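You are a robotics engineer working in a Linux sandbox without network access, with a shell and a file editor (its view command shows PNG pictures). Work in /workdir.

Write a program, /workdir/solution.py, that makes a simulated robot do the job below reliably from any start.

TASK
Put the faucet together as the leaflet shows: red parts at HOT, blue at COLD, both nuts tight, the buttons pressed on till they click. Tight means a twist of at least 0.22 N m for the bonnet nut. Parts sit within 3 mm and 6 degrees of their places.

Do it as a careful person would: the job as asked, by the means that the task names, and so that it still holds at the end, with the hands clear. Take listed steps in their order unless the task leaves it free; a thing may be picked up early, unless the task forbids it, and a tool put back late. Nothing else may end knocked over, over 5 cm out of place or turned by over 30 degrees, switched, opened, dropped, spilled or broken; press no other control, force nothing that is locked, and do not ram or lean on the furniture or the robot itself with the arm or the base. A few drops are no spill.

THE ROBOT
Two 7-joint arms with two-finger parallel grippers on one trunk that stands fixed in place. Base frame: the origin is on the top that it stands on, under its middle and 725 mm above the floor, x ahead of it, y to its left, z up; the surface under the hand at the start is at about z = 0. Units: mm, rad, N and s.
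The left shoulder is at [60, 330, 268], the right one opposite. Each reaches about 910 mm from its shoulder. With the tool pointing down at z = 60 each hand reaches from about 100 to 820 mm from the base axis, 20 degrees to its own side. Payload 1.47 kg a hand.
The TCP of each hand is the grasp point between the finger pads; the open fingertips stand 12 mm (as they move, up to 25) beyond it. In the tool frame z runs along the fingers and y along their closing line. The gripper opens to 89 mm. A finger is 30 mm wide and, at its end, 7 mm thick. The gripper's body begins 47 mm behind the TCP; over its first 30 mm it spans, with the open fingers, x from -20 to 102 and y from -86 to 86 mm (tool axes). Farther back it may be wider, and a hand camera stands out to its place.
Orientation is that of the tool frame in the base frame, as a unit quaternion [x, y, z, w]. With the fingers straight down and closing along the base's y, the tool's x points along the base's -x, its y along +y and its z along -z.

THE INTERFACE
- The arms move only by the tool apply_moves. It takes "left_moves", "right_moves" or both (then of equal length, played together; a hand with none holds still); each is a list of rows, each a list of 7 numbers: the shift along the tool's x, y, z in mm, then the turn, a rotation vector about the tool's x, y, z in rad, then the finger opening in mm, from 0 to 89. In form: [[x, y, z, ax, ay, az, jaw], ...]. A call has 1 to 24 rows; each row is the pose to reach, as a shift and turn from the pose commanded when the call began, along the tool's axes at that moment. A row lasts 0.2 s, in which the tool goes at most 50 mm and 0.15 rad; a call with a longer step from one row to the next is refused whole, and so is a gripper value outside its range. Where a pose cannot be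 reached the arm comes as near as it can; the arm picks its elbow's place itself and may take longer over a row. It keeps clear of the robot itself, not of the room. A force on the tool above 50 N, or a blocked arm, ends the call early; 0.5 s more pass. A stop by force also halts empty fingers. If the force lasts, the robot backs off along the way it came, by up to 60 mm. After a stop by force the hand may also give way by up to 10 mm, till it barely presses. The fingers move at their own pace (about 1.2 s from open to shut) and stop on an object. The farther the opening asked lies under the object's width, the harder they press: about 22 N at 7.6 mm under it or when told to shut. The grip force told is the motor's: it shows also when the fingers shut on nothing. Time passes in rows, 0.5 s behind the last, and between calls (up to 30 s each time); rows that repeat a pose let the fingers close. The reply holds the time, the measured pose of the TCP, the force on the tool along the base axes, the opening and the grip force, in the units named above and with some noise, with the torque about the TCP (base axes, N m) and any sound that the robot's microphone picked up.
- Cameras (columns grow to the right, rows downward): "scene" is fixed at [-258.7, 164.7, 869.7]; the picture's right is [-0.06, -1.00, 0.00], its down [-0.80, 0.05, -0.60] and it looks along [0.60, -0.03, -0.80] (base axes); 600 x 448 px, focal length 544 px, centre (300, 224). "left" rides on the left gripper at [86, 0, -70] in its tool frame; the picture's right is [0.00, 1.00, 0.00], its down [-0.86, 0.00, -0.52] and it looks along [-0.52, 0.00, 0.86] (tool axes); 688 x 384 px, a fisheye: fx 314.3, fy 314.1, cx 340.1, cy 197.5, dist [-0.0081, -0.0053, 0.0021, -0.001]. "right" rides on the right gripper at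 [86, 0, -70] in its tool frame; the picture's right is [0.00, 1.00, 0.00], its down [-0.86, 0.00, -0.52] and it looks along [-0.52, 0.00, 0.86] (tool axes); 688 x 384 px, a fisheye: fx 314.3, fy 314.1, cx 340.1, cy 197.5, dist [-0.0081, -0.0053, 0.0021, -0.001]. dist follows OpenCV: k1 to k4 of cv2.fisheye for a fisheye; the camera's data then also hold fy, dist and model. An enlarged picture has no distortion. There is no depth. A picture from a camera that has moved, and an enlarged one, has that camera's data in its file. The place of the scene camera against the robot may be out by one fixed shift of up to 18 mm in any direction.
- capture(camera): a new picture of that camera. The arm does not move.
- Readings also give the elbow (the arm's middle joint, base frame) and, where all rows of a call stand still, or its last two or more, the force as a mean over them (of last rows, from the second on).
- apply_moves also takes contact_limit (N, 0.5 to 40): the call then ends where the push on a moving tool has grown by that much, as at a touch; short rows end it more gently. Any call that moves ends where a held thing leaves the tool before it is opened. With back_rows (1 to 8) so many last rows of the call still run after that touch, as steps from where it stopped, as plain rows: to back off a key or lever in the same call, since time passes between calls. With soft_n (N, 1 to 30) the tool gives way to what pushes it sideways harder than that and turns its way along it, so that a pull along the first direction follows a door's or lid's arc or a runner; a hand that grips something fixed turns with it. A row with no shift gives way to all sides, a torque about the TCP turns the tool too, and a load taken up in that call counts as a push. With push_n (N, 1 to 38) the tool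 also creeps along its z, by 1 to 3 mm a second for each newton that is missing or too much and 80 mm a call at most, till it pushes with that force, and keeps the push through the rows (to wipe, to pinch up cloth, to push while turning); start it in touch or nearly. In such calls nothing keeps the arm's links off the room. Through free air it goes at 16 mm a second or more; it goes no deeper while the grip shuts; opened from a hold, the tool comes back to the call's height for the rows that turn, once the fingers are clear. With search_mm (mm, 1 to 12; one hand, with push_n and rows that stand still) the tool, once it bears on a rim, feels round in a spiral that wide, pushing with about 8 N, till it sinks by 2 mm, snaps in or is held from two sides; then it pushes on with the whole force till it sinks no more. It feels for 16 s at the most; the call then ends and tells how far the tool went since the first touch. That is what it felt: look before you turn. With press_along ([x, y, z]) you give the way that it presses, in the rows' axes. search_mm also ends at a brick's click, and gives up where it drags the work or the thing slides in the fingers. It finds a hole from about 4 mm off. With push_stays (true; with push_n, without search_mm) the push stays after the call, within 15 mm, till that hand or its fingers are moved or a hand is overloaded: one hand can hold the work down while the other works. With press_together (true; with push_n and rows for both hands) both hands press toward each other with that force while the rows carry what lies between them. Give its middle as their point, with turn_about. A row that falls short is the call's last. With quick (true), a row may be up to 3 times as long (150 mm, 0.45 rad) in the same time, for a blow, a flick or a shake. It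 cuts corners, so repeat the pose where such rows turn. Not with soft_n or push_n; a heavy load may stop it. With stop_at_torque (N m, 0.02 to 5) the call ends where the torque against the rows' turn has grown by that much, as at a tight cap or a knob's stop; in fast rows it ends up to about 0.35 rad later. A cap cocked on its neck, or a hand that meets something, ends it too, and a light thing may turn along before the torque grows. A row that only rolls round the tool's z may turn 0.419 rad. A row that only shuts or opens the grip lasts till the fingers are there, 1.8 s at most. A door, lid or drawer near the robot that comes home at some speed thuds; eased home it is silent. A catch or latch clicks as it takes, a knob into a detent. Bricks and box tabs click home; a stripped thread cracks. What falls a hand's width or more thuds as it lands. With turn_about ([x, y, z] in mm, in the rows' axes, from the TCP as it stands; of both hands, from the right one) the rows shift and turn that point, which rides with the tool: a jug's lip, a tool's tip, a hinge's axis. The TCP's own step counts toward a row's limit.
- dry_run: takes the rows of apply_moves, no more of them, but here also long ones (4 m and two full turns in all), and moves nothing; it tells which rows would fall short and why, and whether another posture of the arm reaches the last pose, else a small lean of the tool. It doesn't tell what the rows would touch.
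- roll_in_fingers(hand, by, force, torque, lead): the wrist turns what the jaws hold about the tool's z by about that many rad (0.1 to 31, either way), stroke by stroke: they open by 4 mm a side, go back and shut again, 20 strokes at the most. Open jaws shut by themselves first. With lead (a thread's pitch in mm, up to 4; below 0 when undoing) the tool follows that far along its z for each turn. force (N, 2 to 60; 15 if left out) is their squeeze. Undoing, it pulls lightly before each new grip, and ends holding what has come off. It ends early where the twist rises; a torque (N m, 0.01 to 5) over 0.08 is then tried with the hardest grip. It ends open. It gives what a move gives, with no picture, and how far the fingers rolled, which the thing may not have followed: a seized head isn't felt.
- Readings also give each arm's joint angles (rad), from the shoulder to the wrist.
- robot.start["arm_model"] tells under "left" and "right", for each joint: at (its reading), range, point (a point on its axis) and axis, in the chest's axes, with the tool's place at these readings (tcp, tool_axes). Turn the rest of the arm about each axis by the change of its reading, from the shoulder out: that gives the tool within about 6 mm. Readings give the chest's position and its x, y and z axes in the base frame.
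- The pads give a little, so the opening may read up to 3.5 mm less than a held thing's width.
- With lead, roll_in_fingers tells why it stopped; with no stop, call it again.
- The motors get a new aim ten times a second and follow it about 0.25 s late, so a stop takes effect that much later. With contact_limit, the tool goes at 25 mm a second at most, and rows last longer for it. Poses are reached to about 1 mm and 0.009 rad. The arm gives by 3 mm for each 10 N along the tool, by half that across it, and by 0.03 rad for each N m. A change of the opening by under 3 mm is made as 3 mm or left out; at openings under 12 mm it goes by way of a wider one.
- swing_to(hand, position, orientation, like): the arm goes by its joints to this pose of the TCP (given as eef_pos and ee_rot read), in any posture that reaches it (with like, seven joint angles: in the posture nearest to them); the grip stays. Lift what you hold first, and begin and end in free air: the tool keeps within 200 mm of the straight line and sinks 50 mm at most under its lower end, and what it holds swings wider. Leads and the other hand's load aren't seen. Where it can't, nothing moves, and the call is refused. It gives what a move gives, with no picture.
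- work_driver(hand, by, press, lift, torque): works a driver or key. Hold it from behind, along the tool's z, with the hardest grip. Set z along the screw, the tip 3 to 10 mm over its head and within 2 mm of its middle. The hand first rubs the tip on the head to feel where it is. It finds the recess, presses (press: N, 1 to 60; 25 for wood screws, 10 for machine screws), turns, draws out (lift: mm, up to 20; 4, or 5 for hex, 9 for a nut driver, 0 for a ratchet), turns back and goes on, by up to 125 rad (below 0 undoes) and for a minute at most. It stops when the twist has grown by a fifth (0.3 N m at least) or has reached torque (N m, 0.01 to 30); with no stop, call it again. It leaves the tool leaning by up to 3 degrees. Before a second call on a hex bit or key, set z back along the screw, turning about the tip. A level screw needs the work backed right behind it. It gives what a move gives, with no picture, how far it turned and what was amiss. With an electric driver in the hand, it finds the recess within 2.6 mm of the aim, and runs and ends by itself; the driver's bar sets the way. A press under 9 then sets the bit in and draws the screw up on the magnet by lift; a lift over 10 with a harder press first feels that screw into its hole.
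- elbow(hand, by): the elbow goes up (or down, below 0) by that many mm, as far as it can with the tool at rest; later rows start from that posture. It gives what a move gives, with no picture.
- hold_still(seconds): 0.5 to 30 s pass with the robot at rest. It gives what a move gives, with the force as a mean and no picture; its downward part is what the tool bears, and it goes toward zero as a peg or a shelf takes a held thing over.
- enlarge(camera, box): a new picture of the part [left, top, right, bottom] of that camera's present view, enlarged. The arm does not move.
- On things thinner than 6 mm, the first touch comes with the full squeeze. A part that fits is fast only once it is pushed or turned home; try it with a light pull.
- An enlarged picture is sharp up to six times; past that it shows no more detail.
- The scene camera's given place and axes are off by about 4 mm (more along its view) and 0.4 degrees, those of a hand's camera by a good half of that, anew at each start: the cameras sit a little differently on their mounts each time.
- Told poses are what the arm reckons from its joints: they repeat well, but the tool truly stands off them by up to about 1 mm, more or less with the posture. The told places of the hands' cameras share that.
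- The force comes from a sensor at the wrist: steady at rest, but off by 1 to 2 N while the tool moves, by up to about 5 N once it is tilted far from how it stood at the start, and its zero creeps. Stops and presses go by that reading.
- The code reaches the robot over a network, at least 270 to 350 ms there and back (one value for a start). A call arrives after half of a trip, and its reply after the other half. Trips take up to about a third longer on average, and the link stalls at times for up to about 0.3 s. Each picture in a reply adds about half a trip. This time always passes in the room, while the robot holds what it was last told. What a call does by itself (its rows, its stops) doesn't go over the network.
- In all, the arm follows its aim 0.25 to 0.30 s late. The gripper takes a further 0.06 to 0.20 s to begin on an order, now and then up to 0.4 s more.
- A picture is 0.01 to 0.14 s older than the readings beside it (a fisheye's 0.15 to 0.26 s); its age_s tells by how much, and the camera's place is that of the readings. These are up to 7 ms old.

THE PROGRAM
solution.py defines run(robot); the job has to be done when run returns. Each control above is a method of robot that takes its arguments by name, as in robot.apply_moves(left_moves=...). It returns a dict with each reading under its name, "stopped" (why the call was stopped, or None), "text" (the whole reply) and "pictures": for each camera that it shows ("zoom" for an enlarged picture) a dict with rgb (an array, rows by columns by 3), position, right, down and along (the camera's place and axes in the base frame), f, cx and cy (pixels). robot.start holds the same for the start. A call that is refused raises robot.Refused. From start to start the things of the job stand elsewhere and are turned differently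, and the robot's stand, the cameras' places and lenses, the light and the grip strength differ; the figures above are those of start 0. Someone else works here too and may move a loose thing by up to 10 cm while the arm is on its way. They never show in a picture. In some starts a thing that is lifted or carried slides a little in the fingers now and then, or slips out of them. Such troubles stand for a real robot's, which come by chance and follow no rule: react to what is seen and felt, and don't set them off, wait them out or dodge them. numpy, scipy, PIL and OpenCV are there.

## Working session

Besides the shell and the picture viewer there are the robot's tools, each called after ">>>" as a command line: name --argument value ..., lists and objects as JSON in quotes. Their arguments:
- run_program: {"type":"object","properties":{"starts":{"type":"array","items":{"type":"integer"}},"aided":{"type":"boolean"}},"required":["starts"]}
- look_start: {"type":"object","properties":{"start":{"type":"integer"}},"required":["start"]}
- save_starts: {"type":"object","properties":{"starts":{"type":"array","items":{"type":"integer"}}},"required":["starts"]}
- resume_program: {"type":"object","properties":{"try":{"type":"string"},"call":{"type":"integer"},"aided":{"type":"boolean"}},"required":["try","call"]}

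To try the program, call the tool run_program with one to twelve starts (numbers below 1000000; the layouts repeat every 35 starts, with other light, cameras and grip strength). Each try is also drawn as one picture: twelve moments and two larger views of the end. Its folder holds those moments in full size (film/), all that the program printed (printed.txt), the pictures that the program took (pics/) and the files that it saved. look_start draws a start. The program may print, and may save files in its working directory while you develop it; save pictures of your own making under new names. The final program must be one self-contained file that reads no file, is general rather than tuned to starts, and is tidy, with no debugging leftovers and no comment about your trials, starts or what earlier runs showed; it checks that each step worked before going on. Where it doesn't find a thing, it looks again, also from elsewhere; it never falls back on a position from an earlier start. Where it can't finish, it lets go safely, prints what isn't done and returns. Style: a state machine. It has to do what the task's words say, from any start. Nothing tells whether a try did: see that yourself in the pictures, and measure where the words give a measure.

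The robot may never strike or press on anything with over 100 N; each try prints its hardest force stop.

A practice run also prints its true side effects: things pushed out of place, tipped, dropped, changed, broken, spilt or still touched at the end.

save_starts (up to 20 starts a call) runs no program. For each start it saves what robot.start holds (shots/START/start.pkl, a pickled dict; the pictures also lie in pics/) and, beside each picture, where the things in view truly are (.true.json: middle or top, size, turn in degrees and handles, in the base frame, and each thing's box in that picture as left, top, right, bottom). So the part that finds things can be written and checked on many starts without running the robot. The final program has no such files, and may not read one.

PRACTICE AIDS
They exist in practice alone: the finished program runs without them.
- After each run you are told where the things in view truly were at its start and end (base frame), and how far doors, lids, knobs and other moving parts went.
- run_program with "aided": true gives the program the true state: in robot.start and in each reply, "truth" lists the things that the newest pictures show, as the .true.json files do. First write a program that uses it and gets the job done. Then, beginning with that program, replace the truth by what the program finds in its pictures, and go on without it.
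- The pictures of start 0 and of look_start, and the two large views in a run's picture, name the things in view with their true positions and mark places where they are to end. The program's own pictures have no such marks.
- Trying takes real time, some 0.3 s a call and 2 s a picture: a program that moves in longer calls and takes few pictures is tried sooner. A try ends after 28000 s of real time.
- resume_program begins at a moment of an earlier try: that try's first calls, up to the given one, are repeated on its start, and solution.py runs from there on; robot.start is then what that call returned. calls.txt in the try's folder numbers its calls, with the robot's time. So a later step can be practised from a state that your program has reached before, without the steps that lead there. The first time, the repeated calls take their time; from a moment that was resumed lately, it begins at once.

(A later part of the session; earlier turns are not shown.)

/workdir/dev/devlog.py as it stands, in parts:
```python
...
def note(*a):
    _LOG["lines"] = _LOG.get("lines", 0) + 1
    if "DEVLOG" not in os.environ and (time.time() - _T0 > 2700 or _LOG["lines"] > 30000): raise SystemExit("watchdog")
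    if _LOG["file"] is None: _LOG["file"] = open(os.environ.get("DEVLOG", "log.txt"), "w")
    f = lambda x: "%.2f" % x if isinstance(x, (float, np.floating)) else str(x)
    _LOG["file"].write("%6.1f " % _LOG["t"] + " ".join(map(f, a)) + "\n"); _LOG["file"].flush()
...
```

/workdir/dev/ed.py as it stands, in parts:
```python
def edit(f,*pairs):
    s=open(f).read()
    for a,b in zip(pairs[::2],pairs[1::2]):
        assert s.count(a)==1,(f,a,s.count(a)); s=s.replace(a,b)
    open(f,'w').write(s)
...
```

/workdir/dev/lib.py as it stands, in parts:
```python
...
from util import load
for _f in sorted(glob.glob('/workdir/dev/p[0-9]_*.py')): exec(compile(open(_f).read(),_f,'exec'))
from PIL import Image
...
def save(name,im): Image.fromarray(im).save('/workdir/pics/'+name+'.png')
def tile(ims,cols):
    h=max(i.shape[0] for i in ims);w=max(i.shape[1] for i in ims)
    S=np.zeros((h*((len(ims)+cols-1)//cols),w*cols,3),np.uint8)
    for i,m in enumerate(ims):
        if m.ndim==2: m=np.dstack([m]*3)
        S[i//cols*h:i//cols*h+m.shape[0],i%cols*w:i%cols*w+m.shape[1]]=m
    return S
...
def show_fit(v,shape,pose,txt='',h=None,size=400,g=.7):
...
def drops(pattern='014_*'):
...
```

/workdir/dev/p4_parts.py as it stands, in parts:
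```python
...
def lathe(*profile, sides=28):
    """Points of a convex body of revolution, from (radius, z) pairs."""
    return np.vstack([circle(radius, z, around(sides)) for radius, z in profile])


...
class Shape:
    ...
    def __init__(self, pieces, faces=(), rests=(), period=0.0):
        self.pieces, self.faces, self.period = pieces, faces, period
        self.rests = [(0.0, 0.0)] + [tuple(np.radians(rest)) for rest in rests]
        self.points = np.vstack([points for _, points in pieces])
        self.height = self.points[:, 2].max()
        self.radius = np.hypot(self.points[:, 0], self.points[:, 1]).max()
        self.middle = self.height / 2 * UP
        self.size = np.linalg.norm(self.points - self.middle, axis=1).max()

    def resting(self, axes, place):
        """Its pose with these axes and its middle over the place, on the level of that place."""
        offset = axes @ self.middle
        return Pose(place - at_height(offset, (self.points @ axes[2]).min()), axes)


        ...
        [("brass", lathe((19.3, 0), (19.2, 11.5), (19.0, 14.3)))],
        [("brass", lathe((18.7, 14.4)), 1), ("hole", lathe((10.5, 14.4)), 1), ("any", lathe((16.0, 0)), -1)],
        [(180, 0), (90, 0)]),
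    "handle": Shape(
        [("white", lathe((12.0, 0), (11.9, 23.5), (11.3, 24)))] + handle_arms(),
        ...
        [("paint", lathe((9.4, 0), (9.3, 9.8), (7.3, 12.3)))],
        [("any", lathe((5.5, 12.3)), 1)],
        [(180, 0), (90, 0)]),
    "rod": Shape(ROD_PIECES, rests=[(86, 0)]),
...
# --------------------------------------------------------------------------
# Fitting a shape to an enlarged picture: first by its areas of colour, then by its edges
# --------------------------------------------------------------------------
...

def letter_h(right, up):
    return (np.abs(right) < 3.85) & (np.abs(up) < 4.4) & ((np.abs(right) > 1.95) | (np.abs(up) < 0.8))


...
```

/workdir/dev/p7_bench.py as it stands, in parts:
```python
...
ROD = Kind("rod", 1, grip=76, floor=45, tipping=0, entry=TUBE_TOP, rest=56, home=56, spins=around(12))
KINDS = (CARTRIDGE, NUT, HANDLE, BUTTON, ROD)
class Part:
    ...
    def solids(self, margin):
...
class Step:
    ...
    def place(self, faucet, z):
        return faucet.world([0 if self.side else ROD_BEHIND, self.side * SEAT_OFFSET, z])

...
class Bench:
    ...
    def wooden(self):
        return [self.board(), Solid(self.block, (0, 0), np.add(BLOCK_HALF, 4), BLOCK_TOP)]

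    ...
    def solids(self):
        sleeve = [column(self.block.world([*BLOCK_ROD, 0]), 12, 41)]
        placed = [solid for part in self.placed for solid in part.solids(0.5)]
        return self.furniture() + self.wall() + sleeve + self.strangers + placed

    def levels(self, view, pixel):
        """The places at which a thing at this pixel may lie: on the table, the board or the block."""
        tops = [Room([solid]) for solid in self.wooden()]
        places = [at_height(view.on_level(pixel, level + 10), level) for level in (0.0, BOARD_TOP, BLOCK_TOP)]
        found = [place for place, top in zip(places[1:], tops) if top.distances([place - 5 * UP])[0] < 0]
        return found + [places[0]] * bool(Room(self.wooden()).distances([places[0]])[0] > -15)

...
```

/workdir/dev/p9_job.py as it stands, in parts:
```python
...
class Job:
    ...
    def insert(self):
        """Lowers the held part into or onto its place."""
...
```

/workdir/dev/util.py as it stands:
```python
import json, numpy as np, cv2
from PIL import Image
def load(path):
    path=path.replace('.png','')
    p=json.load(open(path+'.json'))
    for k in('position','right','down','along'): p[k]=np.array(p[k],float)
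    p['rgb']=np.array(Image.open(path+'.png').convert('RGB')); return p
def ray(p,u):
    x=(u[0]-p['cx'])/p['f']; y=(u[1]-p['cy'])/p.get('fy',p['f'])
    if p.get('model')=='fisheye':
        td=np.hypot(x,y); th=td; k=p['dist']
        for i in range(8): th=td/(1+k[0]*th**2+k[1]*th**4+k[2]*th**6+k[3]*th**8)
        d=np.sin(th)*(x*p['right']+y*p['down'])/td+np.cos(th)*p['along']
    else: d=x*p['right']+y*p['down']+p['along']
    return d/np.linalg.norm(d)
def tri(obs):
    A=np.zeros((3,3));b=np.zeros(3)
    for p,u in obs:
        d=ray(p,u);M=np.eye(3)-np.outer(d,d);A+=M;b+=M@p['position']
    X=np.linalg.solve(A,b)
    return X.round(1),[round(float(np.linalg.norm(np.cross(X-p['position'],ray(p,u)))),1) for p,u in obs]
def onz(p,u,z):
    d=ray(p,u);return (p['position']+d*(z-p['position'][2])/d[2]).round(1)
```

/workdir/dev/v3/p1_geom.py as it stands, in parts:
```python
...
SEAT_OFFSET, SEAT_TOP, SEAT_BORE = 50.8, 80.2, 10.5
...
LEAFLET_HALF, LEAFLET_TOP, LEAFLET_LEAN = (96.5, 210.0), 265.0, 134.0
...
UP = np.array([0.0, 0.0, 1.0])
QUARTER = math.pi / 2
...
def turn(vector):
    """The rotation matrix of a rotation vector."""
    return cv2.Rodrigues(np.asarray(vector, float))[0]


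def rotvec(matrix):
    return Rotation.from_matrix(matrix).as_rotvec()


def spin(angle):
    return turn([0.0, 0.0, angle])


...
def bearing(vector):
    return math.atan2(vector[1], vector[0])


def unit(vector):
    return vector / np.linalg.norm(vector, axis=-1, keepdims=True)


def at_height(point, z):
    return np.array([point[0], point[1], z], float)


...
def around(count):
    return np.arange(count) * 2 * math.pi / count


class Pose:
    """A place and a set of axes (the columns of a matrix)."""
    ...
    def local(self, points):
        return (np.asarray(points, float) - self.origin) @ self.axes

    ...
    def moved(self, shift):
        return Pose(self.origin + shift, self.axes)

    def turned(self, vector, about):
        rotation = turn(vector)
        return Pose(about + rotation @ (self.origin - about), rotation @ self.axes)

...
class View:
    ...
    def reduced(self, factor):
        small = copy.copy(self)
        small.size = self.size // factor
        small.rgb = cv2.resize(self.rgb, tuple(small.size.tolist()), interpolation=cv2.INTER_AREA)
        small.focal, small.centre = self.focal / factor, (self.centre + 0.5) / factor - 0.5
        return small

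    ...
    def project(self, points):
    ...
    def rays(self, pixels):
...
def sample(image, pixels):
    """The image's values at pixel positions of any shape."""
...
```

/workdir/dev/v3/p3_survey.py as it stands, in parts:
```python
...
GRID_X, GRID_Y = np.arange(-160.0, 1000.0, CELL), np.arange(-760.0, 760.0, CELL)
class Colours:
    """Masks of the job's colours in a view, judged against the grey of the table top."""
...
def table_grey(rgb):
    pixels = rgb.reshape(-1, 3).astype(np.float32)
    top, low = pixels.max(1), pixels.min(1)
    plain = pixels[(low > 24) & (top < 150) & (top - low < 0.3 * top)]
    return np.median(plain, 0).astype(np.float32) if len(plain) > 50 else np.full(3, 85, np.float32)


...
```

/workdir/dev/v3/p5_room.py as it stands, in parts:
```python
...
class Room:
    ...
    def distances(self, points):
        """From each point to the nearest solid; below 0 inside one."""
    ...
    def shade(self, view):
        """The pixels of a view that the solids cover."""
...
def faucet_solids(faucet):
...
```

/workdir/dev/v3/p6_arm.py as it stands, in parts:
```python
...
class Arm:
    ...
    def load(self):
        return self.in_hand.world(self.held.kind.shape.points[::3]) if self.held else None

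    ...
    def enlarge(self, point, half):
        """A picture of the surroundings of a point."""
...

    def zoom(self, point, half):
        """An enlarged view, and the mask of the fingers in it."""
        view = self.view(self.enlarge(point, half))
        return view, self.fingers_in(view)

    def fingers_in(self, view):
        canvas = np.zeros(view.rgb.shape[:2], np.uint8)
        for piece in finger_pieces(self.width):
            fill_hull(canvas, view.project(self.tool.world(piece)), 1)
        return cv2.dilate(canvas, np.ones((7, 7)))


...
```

```bash
cd /workdir/dev; cat > /tmp/e.py <<'E'
import sys; sys.path.insert(0,'/workdir/dev')
from ed import *
f='p4_parts.py'
edit(f,'''        [("brass", lathe((18.7, 14.4)), 1), ("hole", lathe((10.5, 14.4)), 1), ("any", lathe((16.0, 0)), -1)],
''','''        [("brass", lathe((18.7, 14.4)), 1), ("hole", lathe((10.5, 14.4)), 1),
         ("brass", lathe((16.0, 0)), -1), ("hole", lathe((10.5, 12.3)), -1)],
''',
'''        [("any", lathe((5.5, 12.3)), 1)],
''','''        [("letter", lathe((5.5, 12.3)), 1)],
''',
'''        self.size = np.linalg.norm(self.points - self.middle, axis=1).max()

''','''        self.size = np.linalg.norm(self.points - self.middle, axis=1).max()
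        self.colours = {colour for colour, _ in pieces}

''')
between(f,'# Fitting a shape to an enlarged','def letter_h(','''# Fitting a shape to an enlarged picture: coarsely by colours and edges, then finely by edges
# --------------------------------------------------------------------------

def fill_hull(canvas, pixels, value):
    hull = cv2.convexHull(np.round(np.clip(pixels, -2000, 4000) * 16).astype(np.int32))
    cv2.fillConvexPoly(canvas, hull, value, cv2.LINE_8, 4)


def render(shape, pose, view):
    """The pieces and faces that show, from far to near, and a picture of their numbers (from 1)."""
    eye = pose.local(view.position)

    def depth(piece):
        middle = piece[1].mean(0)
        return round(abs(middle[2] - eye[2]), 1), np.linalg.norm(middle - eye)

    layers = sorted(shape.pieces, key=depth, reverse=True)
    layers += [(colour, points) for colour, points, side in shape.faces
               if side * unit(eye - points[0])[2] > (0.6 if side < 0 < points[0, 2] else 0)]
    canvas = np.zeros(view.rgb.shape[:2], np.uint8)
    for number, (_, points) in enumerate(layers, 1):
        fill_hull(canvas, view.project(pose.world(points)), number)
    return layers, canvas


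def outline(shape, pose, view):
    """Points on the part's visible edges, with the edges' outward normals in the picture."""
    layers, canvas = render(shape, pose, view)
    names = np.array([""] + [colour for colour, _ in layers])
    spacing = max(3.0, 0.7 * view.scale(pose.origin))
    found, normals = [np.zeros((0, 3))], [np.zeros((0, 2))]
    for number, (colour, points) in enumerate(layers, 1):
        world = pose.world(points)
        pixels = view.project(world)
        corners = cv2.convexHull(pixels.astype(np.float32), returnPoints=False).ravel()
        ring = np.append(corners, corners[0])
        length = np.append(0, np.cumsum(np.linalg.norm(np.diff(pixels[ring], axis=0), axis=1)))
        marks = np.arange(spacing / 2, min(length[-1], 4000), spacing)
        if colour == "letter" or not len(marks):
            continue
        side = np.searchsorted(length, marks) - 1
        share = ((marks - length[side]) / (length[side + 1] - length[side]))[:, None]
        spots = world[ring[side]] * (1 - share) + world[ring[side + 1]] * share
        outward = unit((pixels[ring[side + 1]] - pixels[ring[side]])[:, ::-1] * [1, -1])
        at = view.project(spots)
        inner, outer = (canvas[tuple(np.clip(np.round(at + step * outward), 0, view.size - 1).astype(int).T[::-1])]
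                        for step in (-2, 2))
        shows = view.shows(at, 8) & (inner == number) & (outer < number)
        if number <= len(shape.pieces):
            shows &= names[outer] != colour
        found.append(spots[shows])
        normals.append(outward[shows])
    return np.vstack(found), np.vstack(normals)


def ramp(values, middle, width):
    return np.clip((values - middle) / width, -1, 1)


def evidence(view, paint, fingers, wood):
    """For each colour of the shapes, how much each pixel speaks for it (1) or against it (-1)."""
    colours = Colours(view, table_grey(view.rgb[~fingers]))
    red, green, blue = cv2.split(colours.level)
    value = colours.value
    warmth = (red - blue) / (red + 0.15)
    glare = np.minimum(ramp(value, 2.4, 0.4), ramp(green - blue, 0.2 * value, 0.1))
    white = np.minimum(np.maximum(ramp(value, 1.3, 0.3), -0.6), -ramp(colours.chroma, 0.33, 0.1))
    brass = np.maximum(np.minimum(ramp(warmth, 0.42, 0.12), ramp(green - blue, 0.2 * (red - blue), 0.05)), glare)
    tint = (red - 1.3 * np.maximum(green, blue)) / (red + 0.15) if paint == "red" else (
        (blue - 0.5 * (red + green)) / (blue + 0.15) - 0.1)
    metal = 0.5 * ramp(np.abs(np.log(value + 0.05)), 0.3, 0.15)
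    white, metal = (np.where(wood, np.minimum(chart, 0.25), chart) for chart in (white, metal))
    brass = np.where(wood, np.minimum(brass, np.maximum(ramp(colours.chroma, 0.55, 0.1), -0.3)), brass)
    maps = {"white": white, "brass": np.maximum(brass, -np.clip((value - 0.3) / 0.4, 0, 1)), "metal": metal,
            "paint": ramp(tint, 0.15, 0.1), "hole": -0.5 * np.maximum(white, brass), "letter": np.full_like(value, 0.3)}
    return {name: np.where(fingers & (value < 0.5), 0, chart).astype(np.float32) for name, chart in maps.items()}


def grain(image):
    """The edges of a picture with several channels: two channels for their direction, and their strength."""
    x, y = (np.atleast_3d(cv2.Sobel(image, cv2.CV_32F, *order, scale=0.125)) for order in ((1, 0), (0, 1)))
    return np.dstack([(x * x - y * y).sum(2), (2 * x * y).sum(2)]), (x * x + y * y).sum(2)[..., None]


def freedom(shift=(0, 0, 0), rotation=(0, 0, 0)):
    return np.concatenate([shift, rotation])


class Match:
    """A shape's pose in a picture, with how well its edges, its colours and its surroundings agree."""

    def __init__(self, shape, pose, support, filled, alone):
        self.shape, self.pose, self.support, self.filled, self.alone = shape, pose, support, filled, alone
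        self.score = support + 0.35 * filled + 0.25 * alone

    def credible(self):
        if "metal" in self.shape.colours:
            return self.support > 0.55 and self.filled > 0
        return self.support > 0.45 and self.filled > 0.2 and self.alone > 0.2

    def __str__(self):  #dev
        return "[%s tilt %.0f yaw %.1f sup %.2f fill %.2f alone %.2f]" % (self.pose.world(self.shape.middle).round(1), math.degrees(self.pose.tilt()), math.degrees(bearing(self.pose.axes[:, 0])), self.support, self.filled, self.alone)  #dev


class Closeup:
    """An enlarged view in which to fit shapes.

    fingers, wood and known are masks of the fingers, of the board and block, and of things that are
    not sought; screens is the room whose solids may stand between the camera and a part."""

    def __init__(self, view, paint, fingers, wood, known, screens):
        self.view, self.small, self.fingers, self.screens = view, view.reduced(4), fingers, screens
        self.logs = np.log(cv2.GaussianBlur(view.rgb.astype(np.float32), (0, 0), 1.2) + 14)
        size = tuple(self.small.size.tolist())
        fingers, wood, known = (cv2.resize(mask.astype(np.uint8), size) > 0 for mask in (fingers, wood, known))
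        direction, strength = grain(np.log(self.small.rgb.astype(np.float32) + 14))
        self.maps = evidence(self.small, paint, fingers, wood)
        self.maps["edges"] = cv2.GaussianBlur(direction / (strength + 0.004), (0, 0), 0.6)
        for chart in self.maps.values():
            chart[known] = np.minimum(chart[known], 0) * (chart.ndim == 2)

    def slide(self, shape, pose, normal, reach):
        """The best score and pose when the part slides by up to reach in the plane with that normal."""
        view, middle = self.small, pose.world(shape.middle)
        layers, canvas = render(shape, pose, view)
        left, top, width, height = cv2.boundingRect(cv2.dilate(canvas, np.ones((5, 5))))
        if width == 0:
            return -np.inf, pose
        names = np.array([""] + [colour for colour, _ in layers])[canvas[top:top + height, left:left + width]]
        scale = view.scale(middle)
        patterns = {colour: (names == colour).astype(np.float32) / scale ** 2 for colour, _ in layers}
        direction, strength = grain(cv2.GaussianBlur(np.dstack([names == colour for colour in {"", *shape.colours}]).astype(np.float32), (0, 0), 0.7))
        patterns["edges"] = 4 * direction / np.sqrt(2 * strength + 1e-6) / scale
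        pad, score = max(1, int(reach * scale)), 0.0
        for name, pattern in patterns.items():
            area = cv2.copyMakeBorder(self.maps[name], *[pad] * 4, cv2.BORDER_CONSTANT)
            area = area[top:top + height + 2 * pad, left:left + width + 2 * pad]
            score = score + cv2.matchTemplate(area, pattern.astype(np.float32), cv2.TM_CCORR)
        row, column = np.unravel_index(np.argmax(score), score.shape)
        ray = view.rays(view.project(middle) + [column - pad, row - pad])
        found = view.position + ray * ((middle - view.position) @ normal) / (ray @ normal)
        return score[row, column], pose.moved(found - middle)

    def in_sight(self, points):
        """Which points neither the fingers nor the furniture hide."""
        sight = points[:, None] + unit(self.view.position - points)[:, None] * np.geomspace(5, 120, 12)[:, None]
        screened = self.screens.distances(sight.reshape(-1, 3)).reshape(len(points), 12).min(1) < -2
        return ~screened & (sample(self.fingers, self.view.project(points)) == 0)

    def refine(self, shape, pose, freedoms, visible=None):
        """The match at which the part's edges lie on the picture's.

        Each freedom is (shift, turn about the part's middle) of the size that is to be expected."""
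        view, freedoms = self.view, np.array(freedoms, float)
        total, support = np.zeros(len(freedoms)), 0.0
        for reach in (2.0, 1.0, 0.8):
            points, normals = outline(shape, pose, view)
            shown = (visible or self.in_sight)(points)
            if shown.sum() < 20:
                return Match(shape, pose, 0.0, -1.0, -1.0)
            points, normals, middle = points[shown], normals[shown], pose.world(shape.middle)
            scale, pixels = view.scale(middle), view.project(points)
            steps = np.arange(-reach - 0.2, reach + 0.21, 0.1)
            profile = sample(self.logs, pixels[:, None] + normals[:, None] * steps[:, None] * scale)
            slope = np.linalg.norm(profile[:, 4:] - profile[:, :-4], axis=2)
            peaks = np.where(slope >= ndimage.maximum_filter1d(slope, 5, axis=1), slope, 0)
            peaks[:, [0, -1]] = 0
            strength = np.clip(peaks - 0.06, 0, 0.5)
            nudged = [points + 0.01 * (free[:3] + np.cross(free[3:], points - middle)) for free in freedoms]
            motion = np.sum((view.project(nudged) - pixels) * normals, 2).T / (0.01 * scale)
            change = np.zeros(len(freedoms))
            for blur in np.geomspace(0.6 * reach, 0.25, 14):
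                pull = strength * np.exp(-0.5 * ((steps[2:-2] - (motion @ change)[:, None]) / blur) ** 2)
                weight = pull.sum(1)
                target = pull @ steps[2:-2] / (weight + 1e-9)
                trust = weight / (weight + 0.08)
                change = np.linalg.solve(motion.T @ (motion * trust[:, None]) + np.eye(len(freedoms)),
                                         motion.T @ (trust * target) - total)
            total += change
            step = change @ freedoms
            pose = pose.turned(step[3:], middle).moved(step[:3])
            support = np.sum(weight > 0.03) / max(len(points), 0.6 * len(shown))
        return Match(shape, pose, support, *self.colouring(shape, pose))

    def colouring(self, shape, pose):
        """How well the colours fill the part's outline, and whether they end there (both at most 1)."""
        layers, canvas = render(shape, pose, self.small)
        names = np.array([""] + [colour for colour, _ in layers])[canvas]
        inside = np.concatenate([self.maps[colour][names == colour] for colour in shape.colours])
        gap = cv2.distanceTransform((canvas == 0).astype(np.uint8), cv2.DIST_L2, 3) / self.small.scale(pose.origin)
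        outside = np.max([self.maps[colour] for colour in shape.colours], 0)[(gap > 1.5) & (gap < 5)]
        if not len(inside) or not len(outside):
            return -1.0, -1.0
        return inside.sum() / (np.abs(inside).sum() + 0.1 * len(inside)), 1 - 2 * np.mean(outside > 0.3)

    def fit_resting(self, shape, place, rests, reach, former=None):
        """The best match of a part that rests near the place, on the level of that place."""
        starts = [] if former is None else [former, self.slide(shape, former, UP, reach)[1]]
        for tilt, roll in rests:
            span = shape.period if math.sin(tilt) < 0.01 else 2 * math.pi
            lying = turn([0.0, tilt, 0.0]) @ spin(roll)
            trials = [self.slide(shape, shape.resting(spin(yaw) @ lying, place), UP, reach)
                      for yaw in np.arange(0, span + 1e-6, math.radians(12))[:-1 if span else 1]]
            pose = max(trials, key=lambda trial: trial[0])[1]
            trials = [self.slide(shape, pose.turned(change * UP, pose.world(shape.middle)), UP, 4)
                      for change in (np.radians([-8, -4, 0, 4, 8]) if span else [0.0])]
            starts.append(max(trials, key=lambda trial: trial[0])[1])
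        shifts = [freedom((2, 0, 0)), freedom((0, 2, 0))]
        matches = [self.refine(shape, pose, [*shifts, freedom(rotation=0.2 * UP)]
                               if shape.period or math.sin(pose.tilt()) > 0.01 else shifts) for pose in starts]
        return max(matches, key=lambda match: match.score)

    def fit_leaning(self, shape, middle, reach):
        """The best match of a part that lies any way round near that middle."""
        rolls = np.arange(3) * QUARTER / 3 if shape.period == QUARTER else [0.0]
        trials = []
        for tilt, roll in itertools.product(np.radians(np.arange(10, 180, 20)), rolls):
            for yaw in around(round(22 * math.sin(tilt))):
                axes = spin(yaw) @ turn([0.0, tilt, 0.0]) @ spin(roll)
                trials.append(self.slide(shape, Pose(middle - axes @ shape.middle, axes), UP, reach))
        depth = unit(middle - self.view.position)
        free = [*(freedom(2 * axis) for axis in np.eye(3)), freedom(10 * depth)]
        matches = []
        for _, pose in sorted(trials, key=lambda trial: -trial[0])[:8]:
            for _ in range(2):
                turns = [freedom(rotation=0.2 * axis) for axis in pose.axes.T[:3 if shape.period else 2]]
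                matches.append(self.refine(shape, pose, free + turns))
                pose = matches[-1].pose
        return max(matches, key=lambda match: match.score)

    def fit_gripped(self, shape, tool, width, pose, freedoms=None):
        """The match of a part between the pads; unless told otherwise it may only be off across them."""
        across, closing, _ = tool.axes.T
        freedoms = [*(freedoms or [freedom(1.5 * across)]), freedom(0.6 * closing),
                    freedom(rotation=0.05 * (shape.period == QUARTER) * pose.axes[:, 2])]

        def visible(points):
            between = np.abs(tool.local(points)[:, 1]) < width / 2 - 0.5
            return between | (sample(self.fingers, self.view.project(points)) == 0)

        return self.refine(shape, pose, freedoms, visible)

    def fit_carried(self, shape, tool, width, former, pivot):
        """The pose of a part that may have sagged, or slid any way, from its former pose between the pads."""
        across, closing, along = tool.axes.T
        steady = self.fit_gripped(shape, tool, width, former)
        drift = np.linalg.norm(steady.pose.origin - former.origin)
        note("steady", steady.support, (steady.pose.origin - former.origin) @ tool.axes)  #dev
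        if steady.support > 0.75 and drift < 1.5:
            return steady.pose
        options = [(steady, 0.05 * max(0.0, drift - 1.5))]
        tilting = freedom(np.cross(0.1 * closing, former.world(shape.middle) - pivot), 0.1 * closing)
        starts = [former.turned(tilt * closing, pivot).moved(-depth * UP)
                  for tilt in np.radians(np.arange(-48, 49, 4)) for depth in np.arange(-3, 17, 1.5)]
        trials = [(self.slide(shape, start, along, 1)[0], start) for start in starts]
        for _, start in [(0, former), *sorted(trials, key=lambda trial: -trial[0])[:5]]:
            options.append((self.fit_gripped(shape, tool, width, start, [freedom(3 * UP), tilting]), 0.04))
        trials = [self.slide(shape, start, along, 12) for start in starts[::3]]
        for _, start in sorted(trials, key=lambda trial: -trial[0])[:4]:
            free = [freedom(3 * across), freedom(3 * along), tilting]
            options.append((self.fit_gripped(shape, tool, width, start, free), 0.15))
        options = [(match.support + 0.1 * match.filled - doubt - 0.15 * np.linalg.norm(rotvec(match.pose.axes @ former.axes.T)), match)
                   for match, doubt in options if match.support > 0.55]
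        for score, match in options: note("   option", score, match, (match.pose.world(former.local(pivot)) - pivot) @ tool.axes)  #dev
        return max(options, key=lambda option: option[0])[1].pose if options else former


''')
f='p6_arm.py'
between(f,'    def zoom(self','    def fingers_in','')
f='p7_bench.py'
edit(f,'''    def levels(self, view, pixel):''','''    def closeup(self, arm, point, half, paint):
        """An enlarged view of the surroundings of a point."""
        view = arm.view(arm.enlarge(point, half))
        known = [solid for part in self.placed for solid in part.solids(2)]
        known += [column(self.faucet.world([0, side * SEAT_OFFSET, 0]), 17, SEAT_TOP, 66) for side in (1, -1)]
        known = Room(known).shade(view) & (arm.held is None)
        screens = Room(self.wooden() + faucet_solids(self.faucet))
        return Closeup(view, paint, arm.fingers_in(view), Room(self.wooden()).shade(view), known, screens)

    def levels(self, view, pixel):''')
E
python3 /tmp/e.py; cat >> lib.py <<'E'

KIND={k.name:k for k in KINDS}
def fake_bench(F,B,L):
    b=Bench.__new__(Bench); b.faucet,b.block,b.leaflet=F,B,L; b.loose=[];b.placed=[];b.strangers=[]; b.rod_in_sleeve=False
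    b.back=F.local(L.world([[-LEAFLET_HALF[0],s*LEAFLET_HALF[1],0] for s in(1,-1)]))[:,0].min()
    b.points=np.dstack([*np.meshgrid(GRID_X,GRID_Y,indexing="ij"),np.zeros((len(GRID_X),len(GRID_Y)))]); b.unseen=np.ones(b.points.shape[:2],bool); return b
def fake_arm(z,held=None):
    a=Arm.__new__(Arm); a.width=z['width']; a.tool=z['tool']; a.mount_error=z['err']; a.held=held; a.enlarge=lambda *x:load(z['file']); return a
E
cat > t_drop.py <<'E'
from lib import *
import time
rng=np.random.default_rng(0); ims=[]
D=drops(); D=D[int(sys.argv[1])::int(sys.argv[2])]
for e in D:
    if not e['z']: continue
    b=fake_bench(e['F'],e['B'],e['L']); c=e['centre']; l=e['F'].local(c); kind=KIND[e['kind']]
    if c[2]>50 and abs(abs(l[1])-51)<3 and abs(l[0])<7: continue
    cu=b.closeup(fake_arm(e['z']),c,62,e['paint']); level=40 if c[2]>40 else 0; t=time.time()
    off=rng.uniform(-15,15,3); rests=kind.shape.rests[1:] if kind is ROD else kind.shape.rests
    m=cu.fit_resting(kind.shape,at_height(c+off,level),rests,30); t1=time.time()-t
    err=m.pose.world(kind.shape.middle)-c; ok=np.linalg.norm(err)<3.5 and abs(math.degrees(m.pose.tilt())-e['truth']['tilt'])<8
    s='%-15s z%3d t%3d %s err %s t%3.0f sup %.2f fill %.2f alone %.2f %.1fs'%(e['tag'],c[2],e['truth']['tilt'],'ok ' if ok and m.credible() else 'BAD',err.round(0),math.degrees(m.pose.tilt()),m.support,m.filled,m.alone,t1)
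    if not ok or m.support<.75:
        t=time.time(); a=cu.fit_leaning(kind.shape,at_height(c+off,level+15),30); err=a.pose.world(kind.shape.middle)-c
        s+=' | lean err %s t%3.0f sup %.2f fill %.2f alone %.2f %.1fs'%(err.round(0),math.degrees(a.pose.tilt()),a.support,a.filled,a.alone,time.time()-t)
        ims+=[show_fit(cu.view,kind.shape,p.pose,e['tag']+' %.2f'%p.support,size=220) for p in (m,a)]
    print(s,flush=True)
pickle.dump(ims,open('/tmp/ims%s.pkl'%sys.argv[1],'wb'))
E
cat > par.sh <<'E'
#!/bin/bash
# par.sh script args : runs "script 0 2 args" and "script 1 2 args" side by side
s=$1; shift; export OMP_NUM_THREADS=1
timeout 560 python3 $s 0 2 "$@" > /tmp/o0 2>&1 & timeout 560 python3 $s 1 2 "$@" > /tmp/o1 2>&1; wait; cat /tmp/o0 /tmp/o1
E
chmod +x par.sh; ./par.sh t_drop.py | sort -k2,2 -s | cut -c1-190 > /tmp/o; grep -c " ok " /tmp/o; grep -E "lean|BAD|Error|line" /tmp/o; awk '/ ok /{print $2, $(NF-5)}' /tmp/o | grep -v lean | sort | awk '{a[$1]=a[$1]" "$2}END{for(k in a)print k,a[k]}'
```

```text
53
38.4 button     z  6 t180 BAD err [0. 1. 0.] t  0 sup 0.97 fill 0.88 alone 0.93 0.1s | lean err [-1. -1.  6.] t170 sup 0.99 fill 0.90 alone 0.92 0.3s
45.5 button     z  6 t180 BAD err [0. 0. 0.] t  0 sup 0.98 fill 0.88 alone 1.00 0.1s | lean err [ 1. -4.  4.] t166 sup 1.00 fill 0.89 alone 1.00 0.3s
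36.2 button     z  6 t180 BAD err [2. 2. 0.] t  0 sup 0.99 fill 0.89 alone 1.00 0.1s | lean err [-3. -3.  8.] t106 sup 0.99 fill 0.84 alone 1.00 0.3s
47.1 button     z  6 t180 BAD err [0. 2. 0.] t  0 sup 1.00 fill 0.91 alone 1.00 0.1s | lean err [0. 2. 5.] t168 sup 1.00 fill 0.91 alone 1.00 0.3s
35.0 cartridge  z124 t  0 BAD err [  6.   3. -50.] t  0 sup 0.58 fill 0.84 alone 0.16 0.5s | lean err [  5.   3. -47.] t  7 sup 0.58 fill 0.76 alone 0.19 0.5s
40.3 cartridge  z 16 t 80 ok  err [ 1.  1. -0.] t 81 sup 0.73 fill 0.52 alone 1.00 0.6s | lean err [-0.  0. -2.] t 82 sup 0.92 fill 0.62 alone 1.00 0.7s
41.6 cartridge  z 12 t102 BAD err [ 4. -1. -0.] t102 sup 0.98 fill 0.75 alone 0.98 0.5s | lean err [ 4. -0. -1.] t101 sup 0.94 fill 0.76 alone 0.98 0.4s
45.7 cartridge  z 16 t 80 ok  err [-0. -1. -0.] t 81 sup 0.73 fill 0.66 alone 0.98 0.6s | lean err [-1. -1.  1.] t 78 sup 0.92 fill 0.69 alone 1.00 0.6s
47.0 cartridge  z 14 t 91 BAD err [1. 2. 1.] t 81 sup 0.63 fill 0.70 alone 0.89 0.7s | lean err [ 0.  2. -2.] t 89 sup 0.93 fill 0.82 alone 0.86 0.7s
48.2 cartridge  z 64 t 90 BAD err [-2. -1. -9.] t 81 sup 0.57 fill 0.72 alone 0.29 0.7s | lean err [-1. -1. -0.] t 87 sup 0.95 fill 0.70 alone 0.39 0.7s
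51.6 cartridge  z 16 t 80 BAD err [31. -9. -1.] t 81 sup 0.44 fill 0.67 alone -0.55 0.3s | lean err [0. 4. 6.] t 59 sup 0.75 fill 0.69 alone 0.62 0.4s
41.5 cartridge  z 14 t 89 BAD err [ 1. -0.  1.] t 81 sup 0.83 fill 0.74 alone 0.79 0.7s | lean err [ 1. -0. -0.] t 87 sup 0.95 fill 0.81 alone 0.76 0.7s
43.1 cartridge  z 56 t 80 ok  err [ 3.  1. -1.] t 81 sup 0.68 fill 0.74 alone 0.78 0.6s | lean err [ 3.  0. -2.] t 78 sup 0.94 fill 0.78 alone 0.85 0.6s
38.0 handle     z 58 t148 BAD err [ 0. -5. -6.] t180 sup 0.31 fill 0.61 alone 1.00 0.5s | lean err [-0.  1.  0.] t149 sup 0.92 fill 0.29 alone 1.00 1.6s
51.2 handle     z 12 t  0 BAD err [-2.  5.  0.] t  0 sup 0.80 fill 0.52 alone 1.00 0.4s | lean err [-1.  3. -2.] t  0 sup 0.87 fill 0.52 alone 1.00 1.3s
36.0 handle     z 54 t 13 BAD err [ 0.  0. -2.] t180 sup 0.63 fill 0.68 alone 0.98 0.6s | lean err [1. 1. 1.] t 14 sup 0.91 fill 0.65 alone 0.98 1.6s
37.2 nut        z 76 t 90 BAD err [  0.  -2. -17.] t 90 sup 0.92 fill 0.89 alone 0.11 0.1s | lean err [  1.   0. -12.] t 92 sup 0.91 fill 0.85 alone 0.13 0.4s
45.0 nut        z 12 t 90 BAD err [-7. 13.  7.] t 90 sup 0.45 fill 0.37 alone 0.79 0.1s | lean err [-1.  1.  3.] t 95 sup 0.51 fill 0.35 alone 0.79 0.2s
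36.8 nut        z 18 t 42 BAD err [  4.  -2. -11.] t180 sup 0.50 fill 0.86 alone 1.00 0.1s | lean err [-1.  4.  7.] t 41 sup 0.97 fill 0.84 alone 1.00 0.5s
47.3 nut        z  7 t  0 BAD err [-0.  1.  0.] t  0 sup 0.94 fill -0.59 alone 1.00 0.1s
48.7 nut        z  7 t  0 BAD err [ 2. -3.  0.] t  0 sup 0.90 fill -0.06 alone 1.00 0.1s | lean err [ 5. -8.  6.] t  1 sup 0.87 fill -0.06 alone 1.00 0.4s
36.3 rod        z  5 t 86 BAD err [ 1.  1. -0.] t 86 sup 0.85 fill -0.05 alone 0.88 0.1s
41.0 rod        z  5 t 86 BAD err [ 3.  2. -0.] t 86 sup 0.65 fill 0.47 alone 0.70 0.1s | lean err [ 5. -4. 11.] t 85 sup 0.92 fill 0.30 alone 0.51 0.3s
47.2 rod        z  5 t 86 BAD err [26. -8. -0.] t 86 sup 0.52 fill 0.71 alone 0.36 0.1s | lean err [ 30. -12.  36.] t 98 sup 0.69 fill 0.68 alone 0.58 0.4s
54.2 rod        z 18 t 67 BAD err [-57.  -1. -13.] t 86 sup 0.00 fill 0.52 alone 0.64 0.1s | lean err [-10. -29.  -2.] t109 sup 0.21 fill 0.23 alone 1.00 0.3s
37.5 rod        z  5 t 86 ok  err [ 1.  1. -0.] t 86 sup 0.72 fill 0.48 alone -0.47 0.1s | lean err [-5.  0. 13.] t 51 sup 0.79 fill 0.49 alone -0.37 0.4s
43.3 rod        z  5 t 86 BAD err [-1. -2. -0.] t 86 sup 0.47 fill 0.52 alone 0.54 0.1s | lean err [-13.  -3.  16.] t111 sup 0.49 fill 0.52 alone 0.69 0.3s
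45.8 rod        z 96 t  2 BAD err [ 39.  10. -51.] t 86 sup 0.40 fill 0.65 alone 0.76 0.1s | lean err [ 42.   2. -20.] t112 sup 0.72 fill 0.59 alone 0.87 0.3s
rod  0.79 0.86 0.87 0.87
nut  0.82 0.83 0.88 0.90 0.91 0.92 0.93 0.94 0.95 0.98 0.99 0.99 0.99
cartridge  0.75 0.76 0.76 0.77 0.79 0.86 0.87 0.92 0.92 0.94 0.99 1.00
handle  0.90 0.91 0.97 0.98 0.99 0.99 0.99 1.00 1.00 1.00 1.00 1.00 1.00 1.00 1.00 1.00 1.00
button  0.92 0.96 0.97 1.00 1.00 1.00 1.00
```

```bash
cd /workdir/dev; cat > /tmp/a.py <<'E'
import sys; sys.path.insert(0,'/workdir/dev')
from lib import *
ims=[]
for e in drops():
    if e['tag'].split()[0] in sys.argv[1:]:
        b=fake_bench(e['F'],e['B'],e['L']); c=e['centre']; kind=KIND[e['kind']]
        cu=b.closeup(fake_arm(e['z']),c,62,e['paint']); m=cu.fit_resting(kind.shape,at_height(c,0),kind.shape.rests[kind is ROD:],30)
        ims.append(show_fit(cu.view,kind.shape,m.pose,e['tag']+' %.2f'%m.support,size=400,h=int(cu.view.scale(c)*55)))
save('z',tile(ims,4))
E
python3 /tmp/a.py 47.3 48.7 41.0 47.2 43.3 51.6 36.3 51.2
```

```text
(no output)
```

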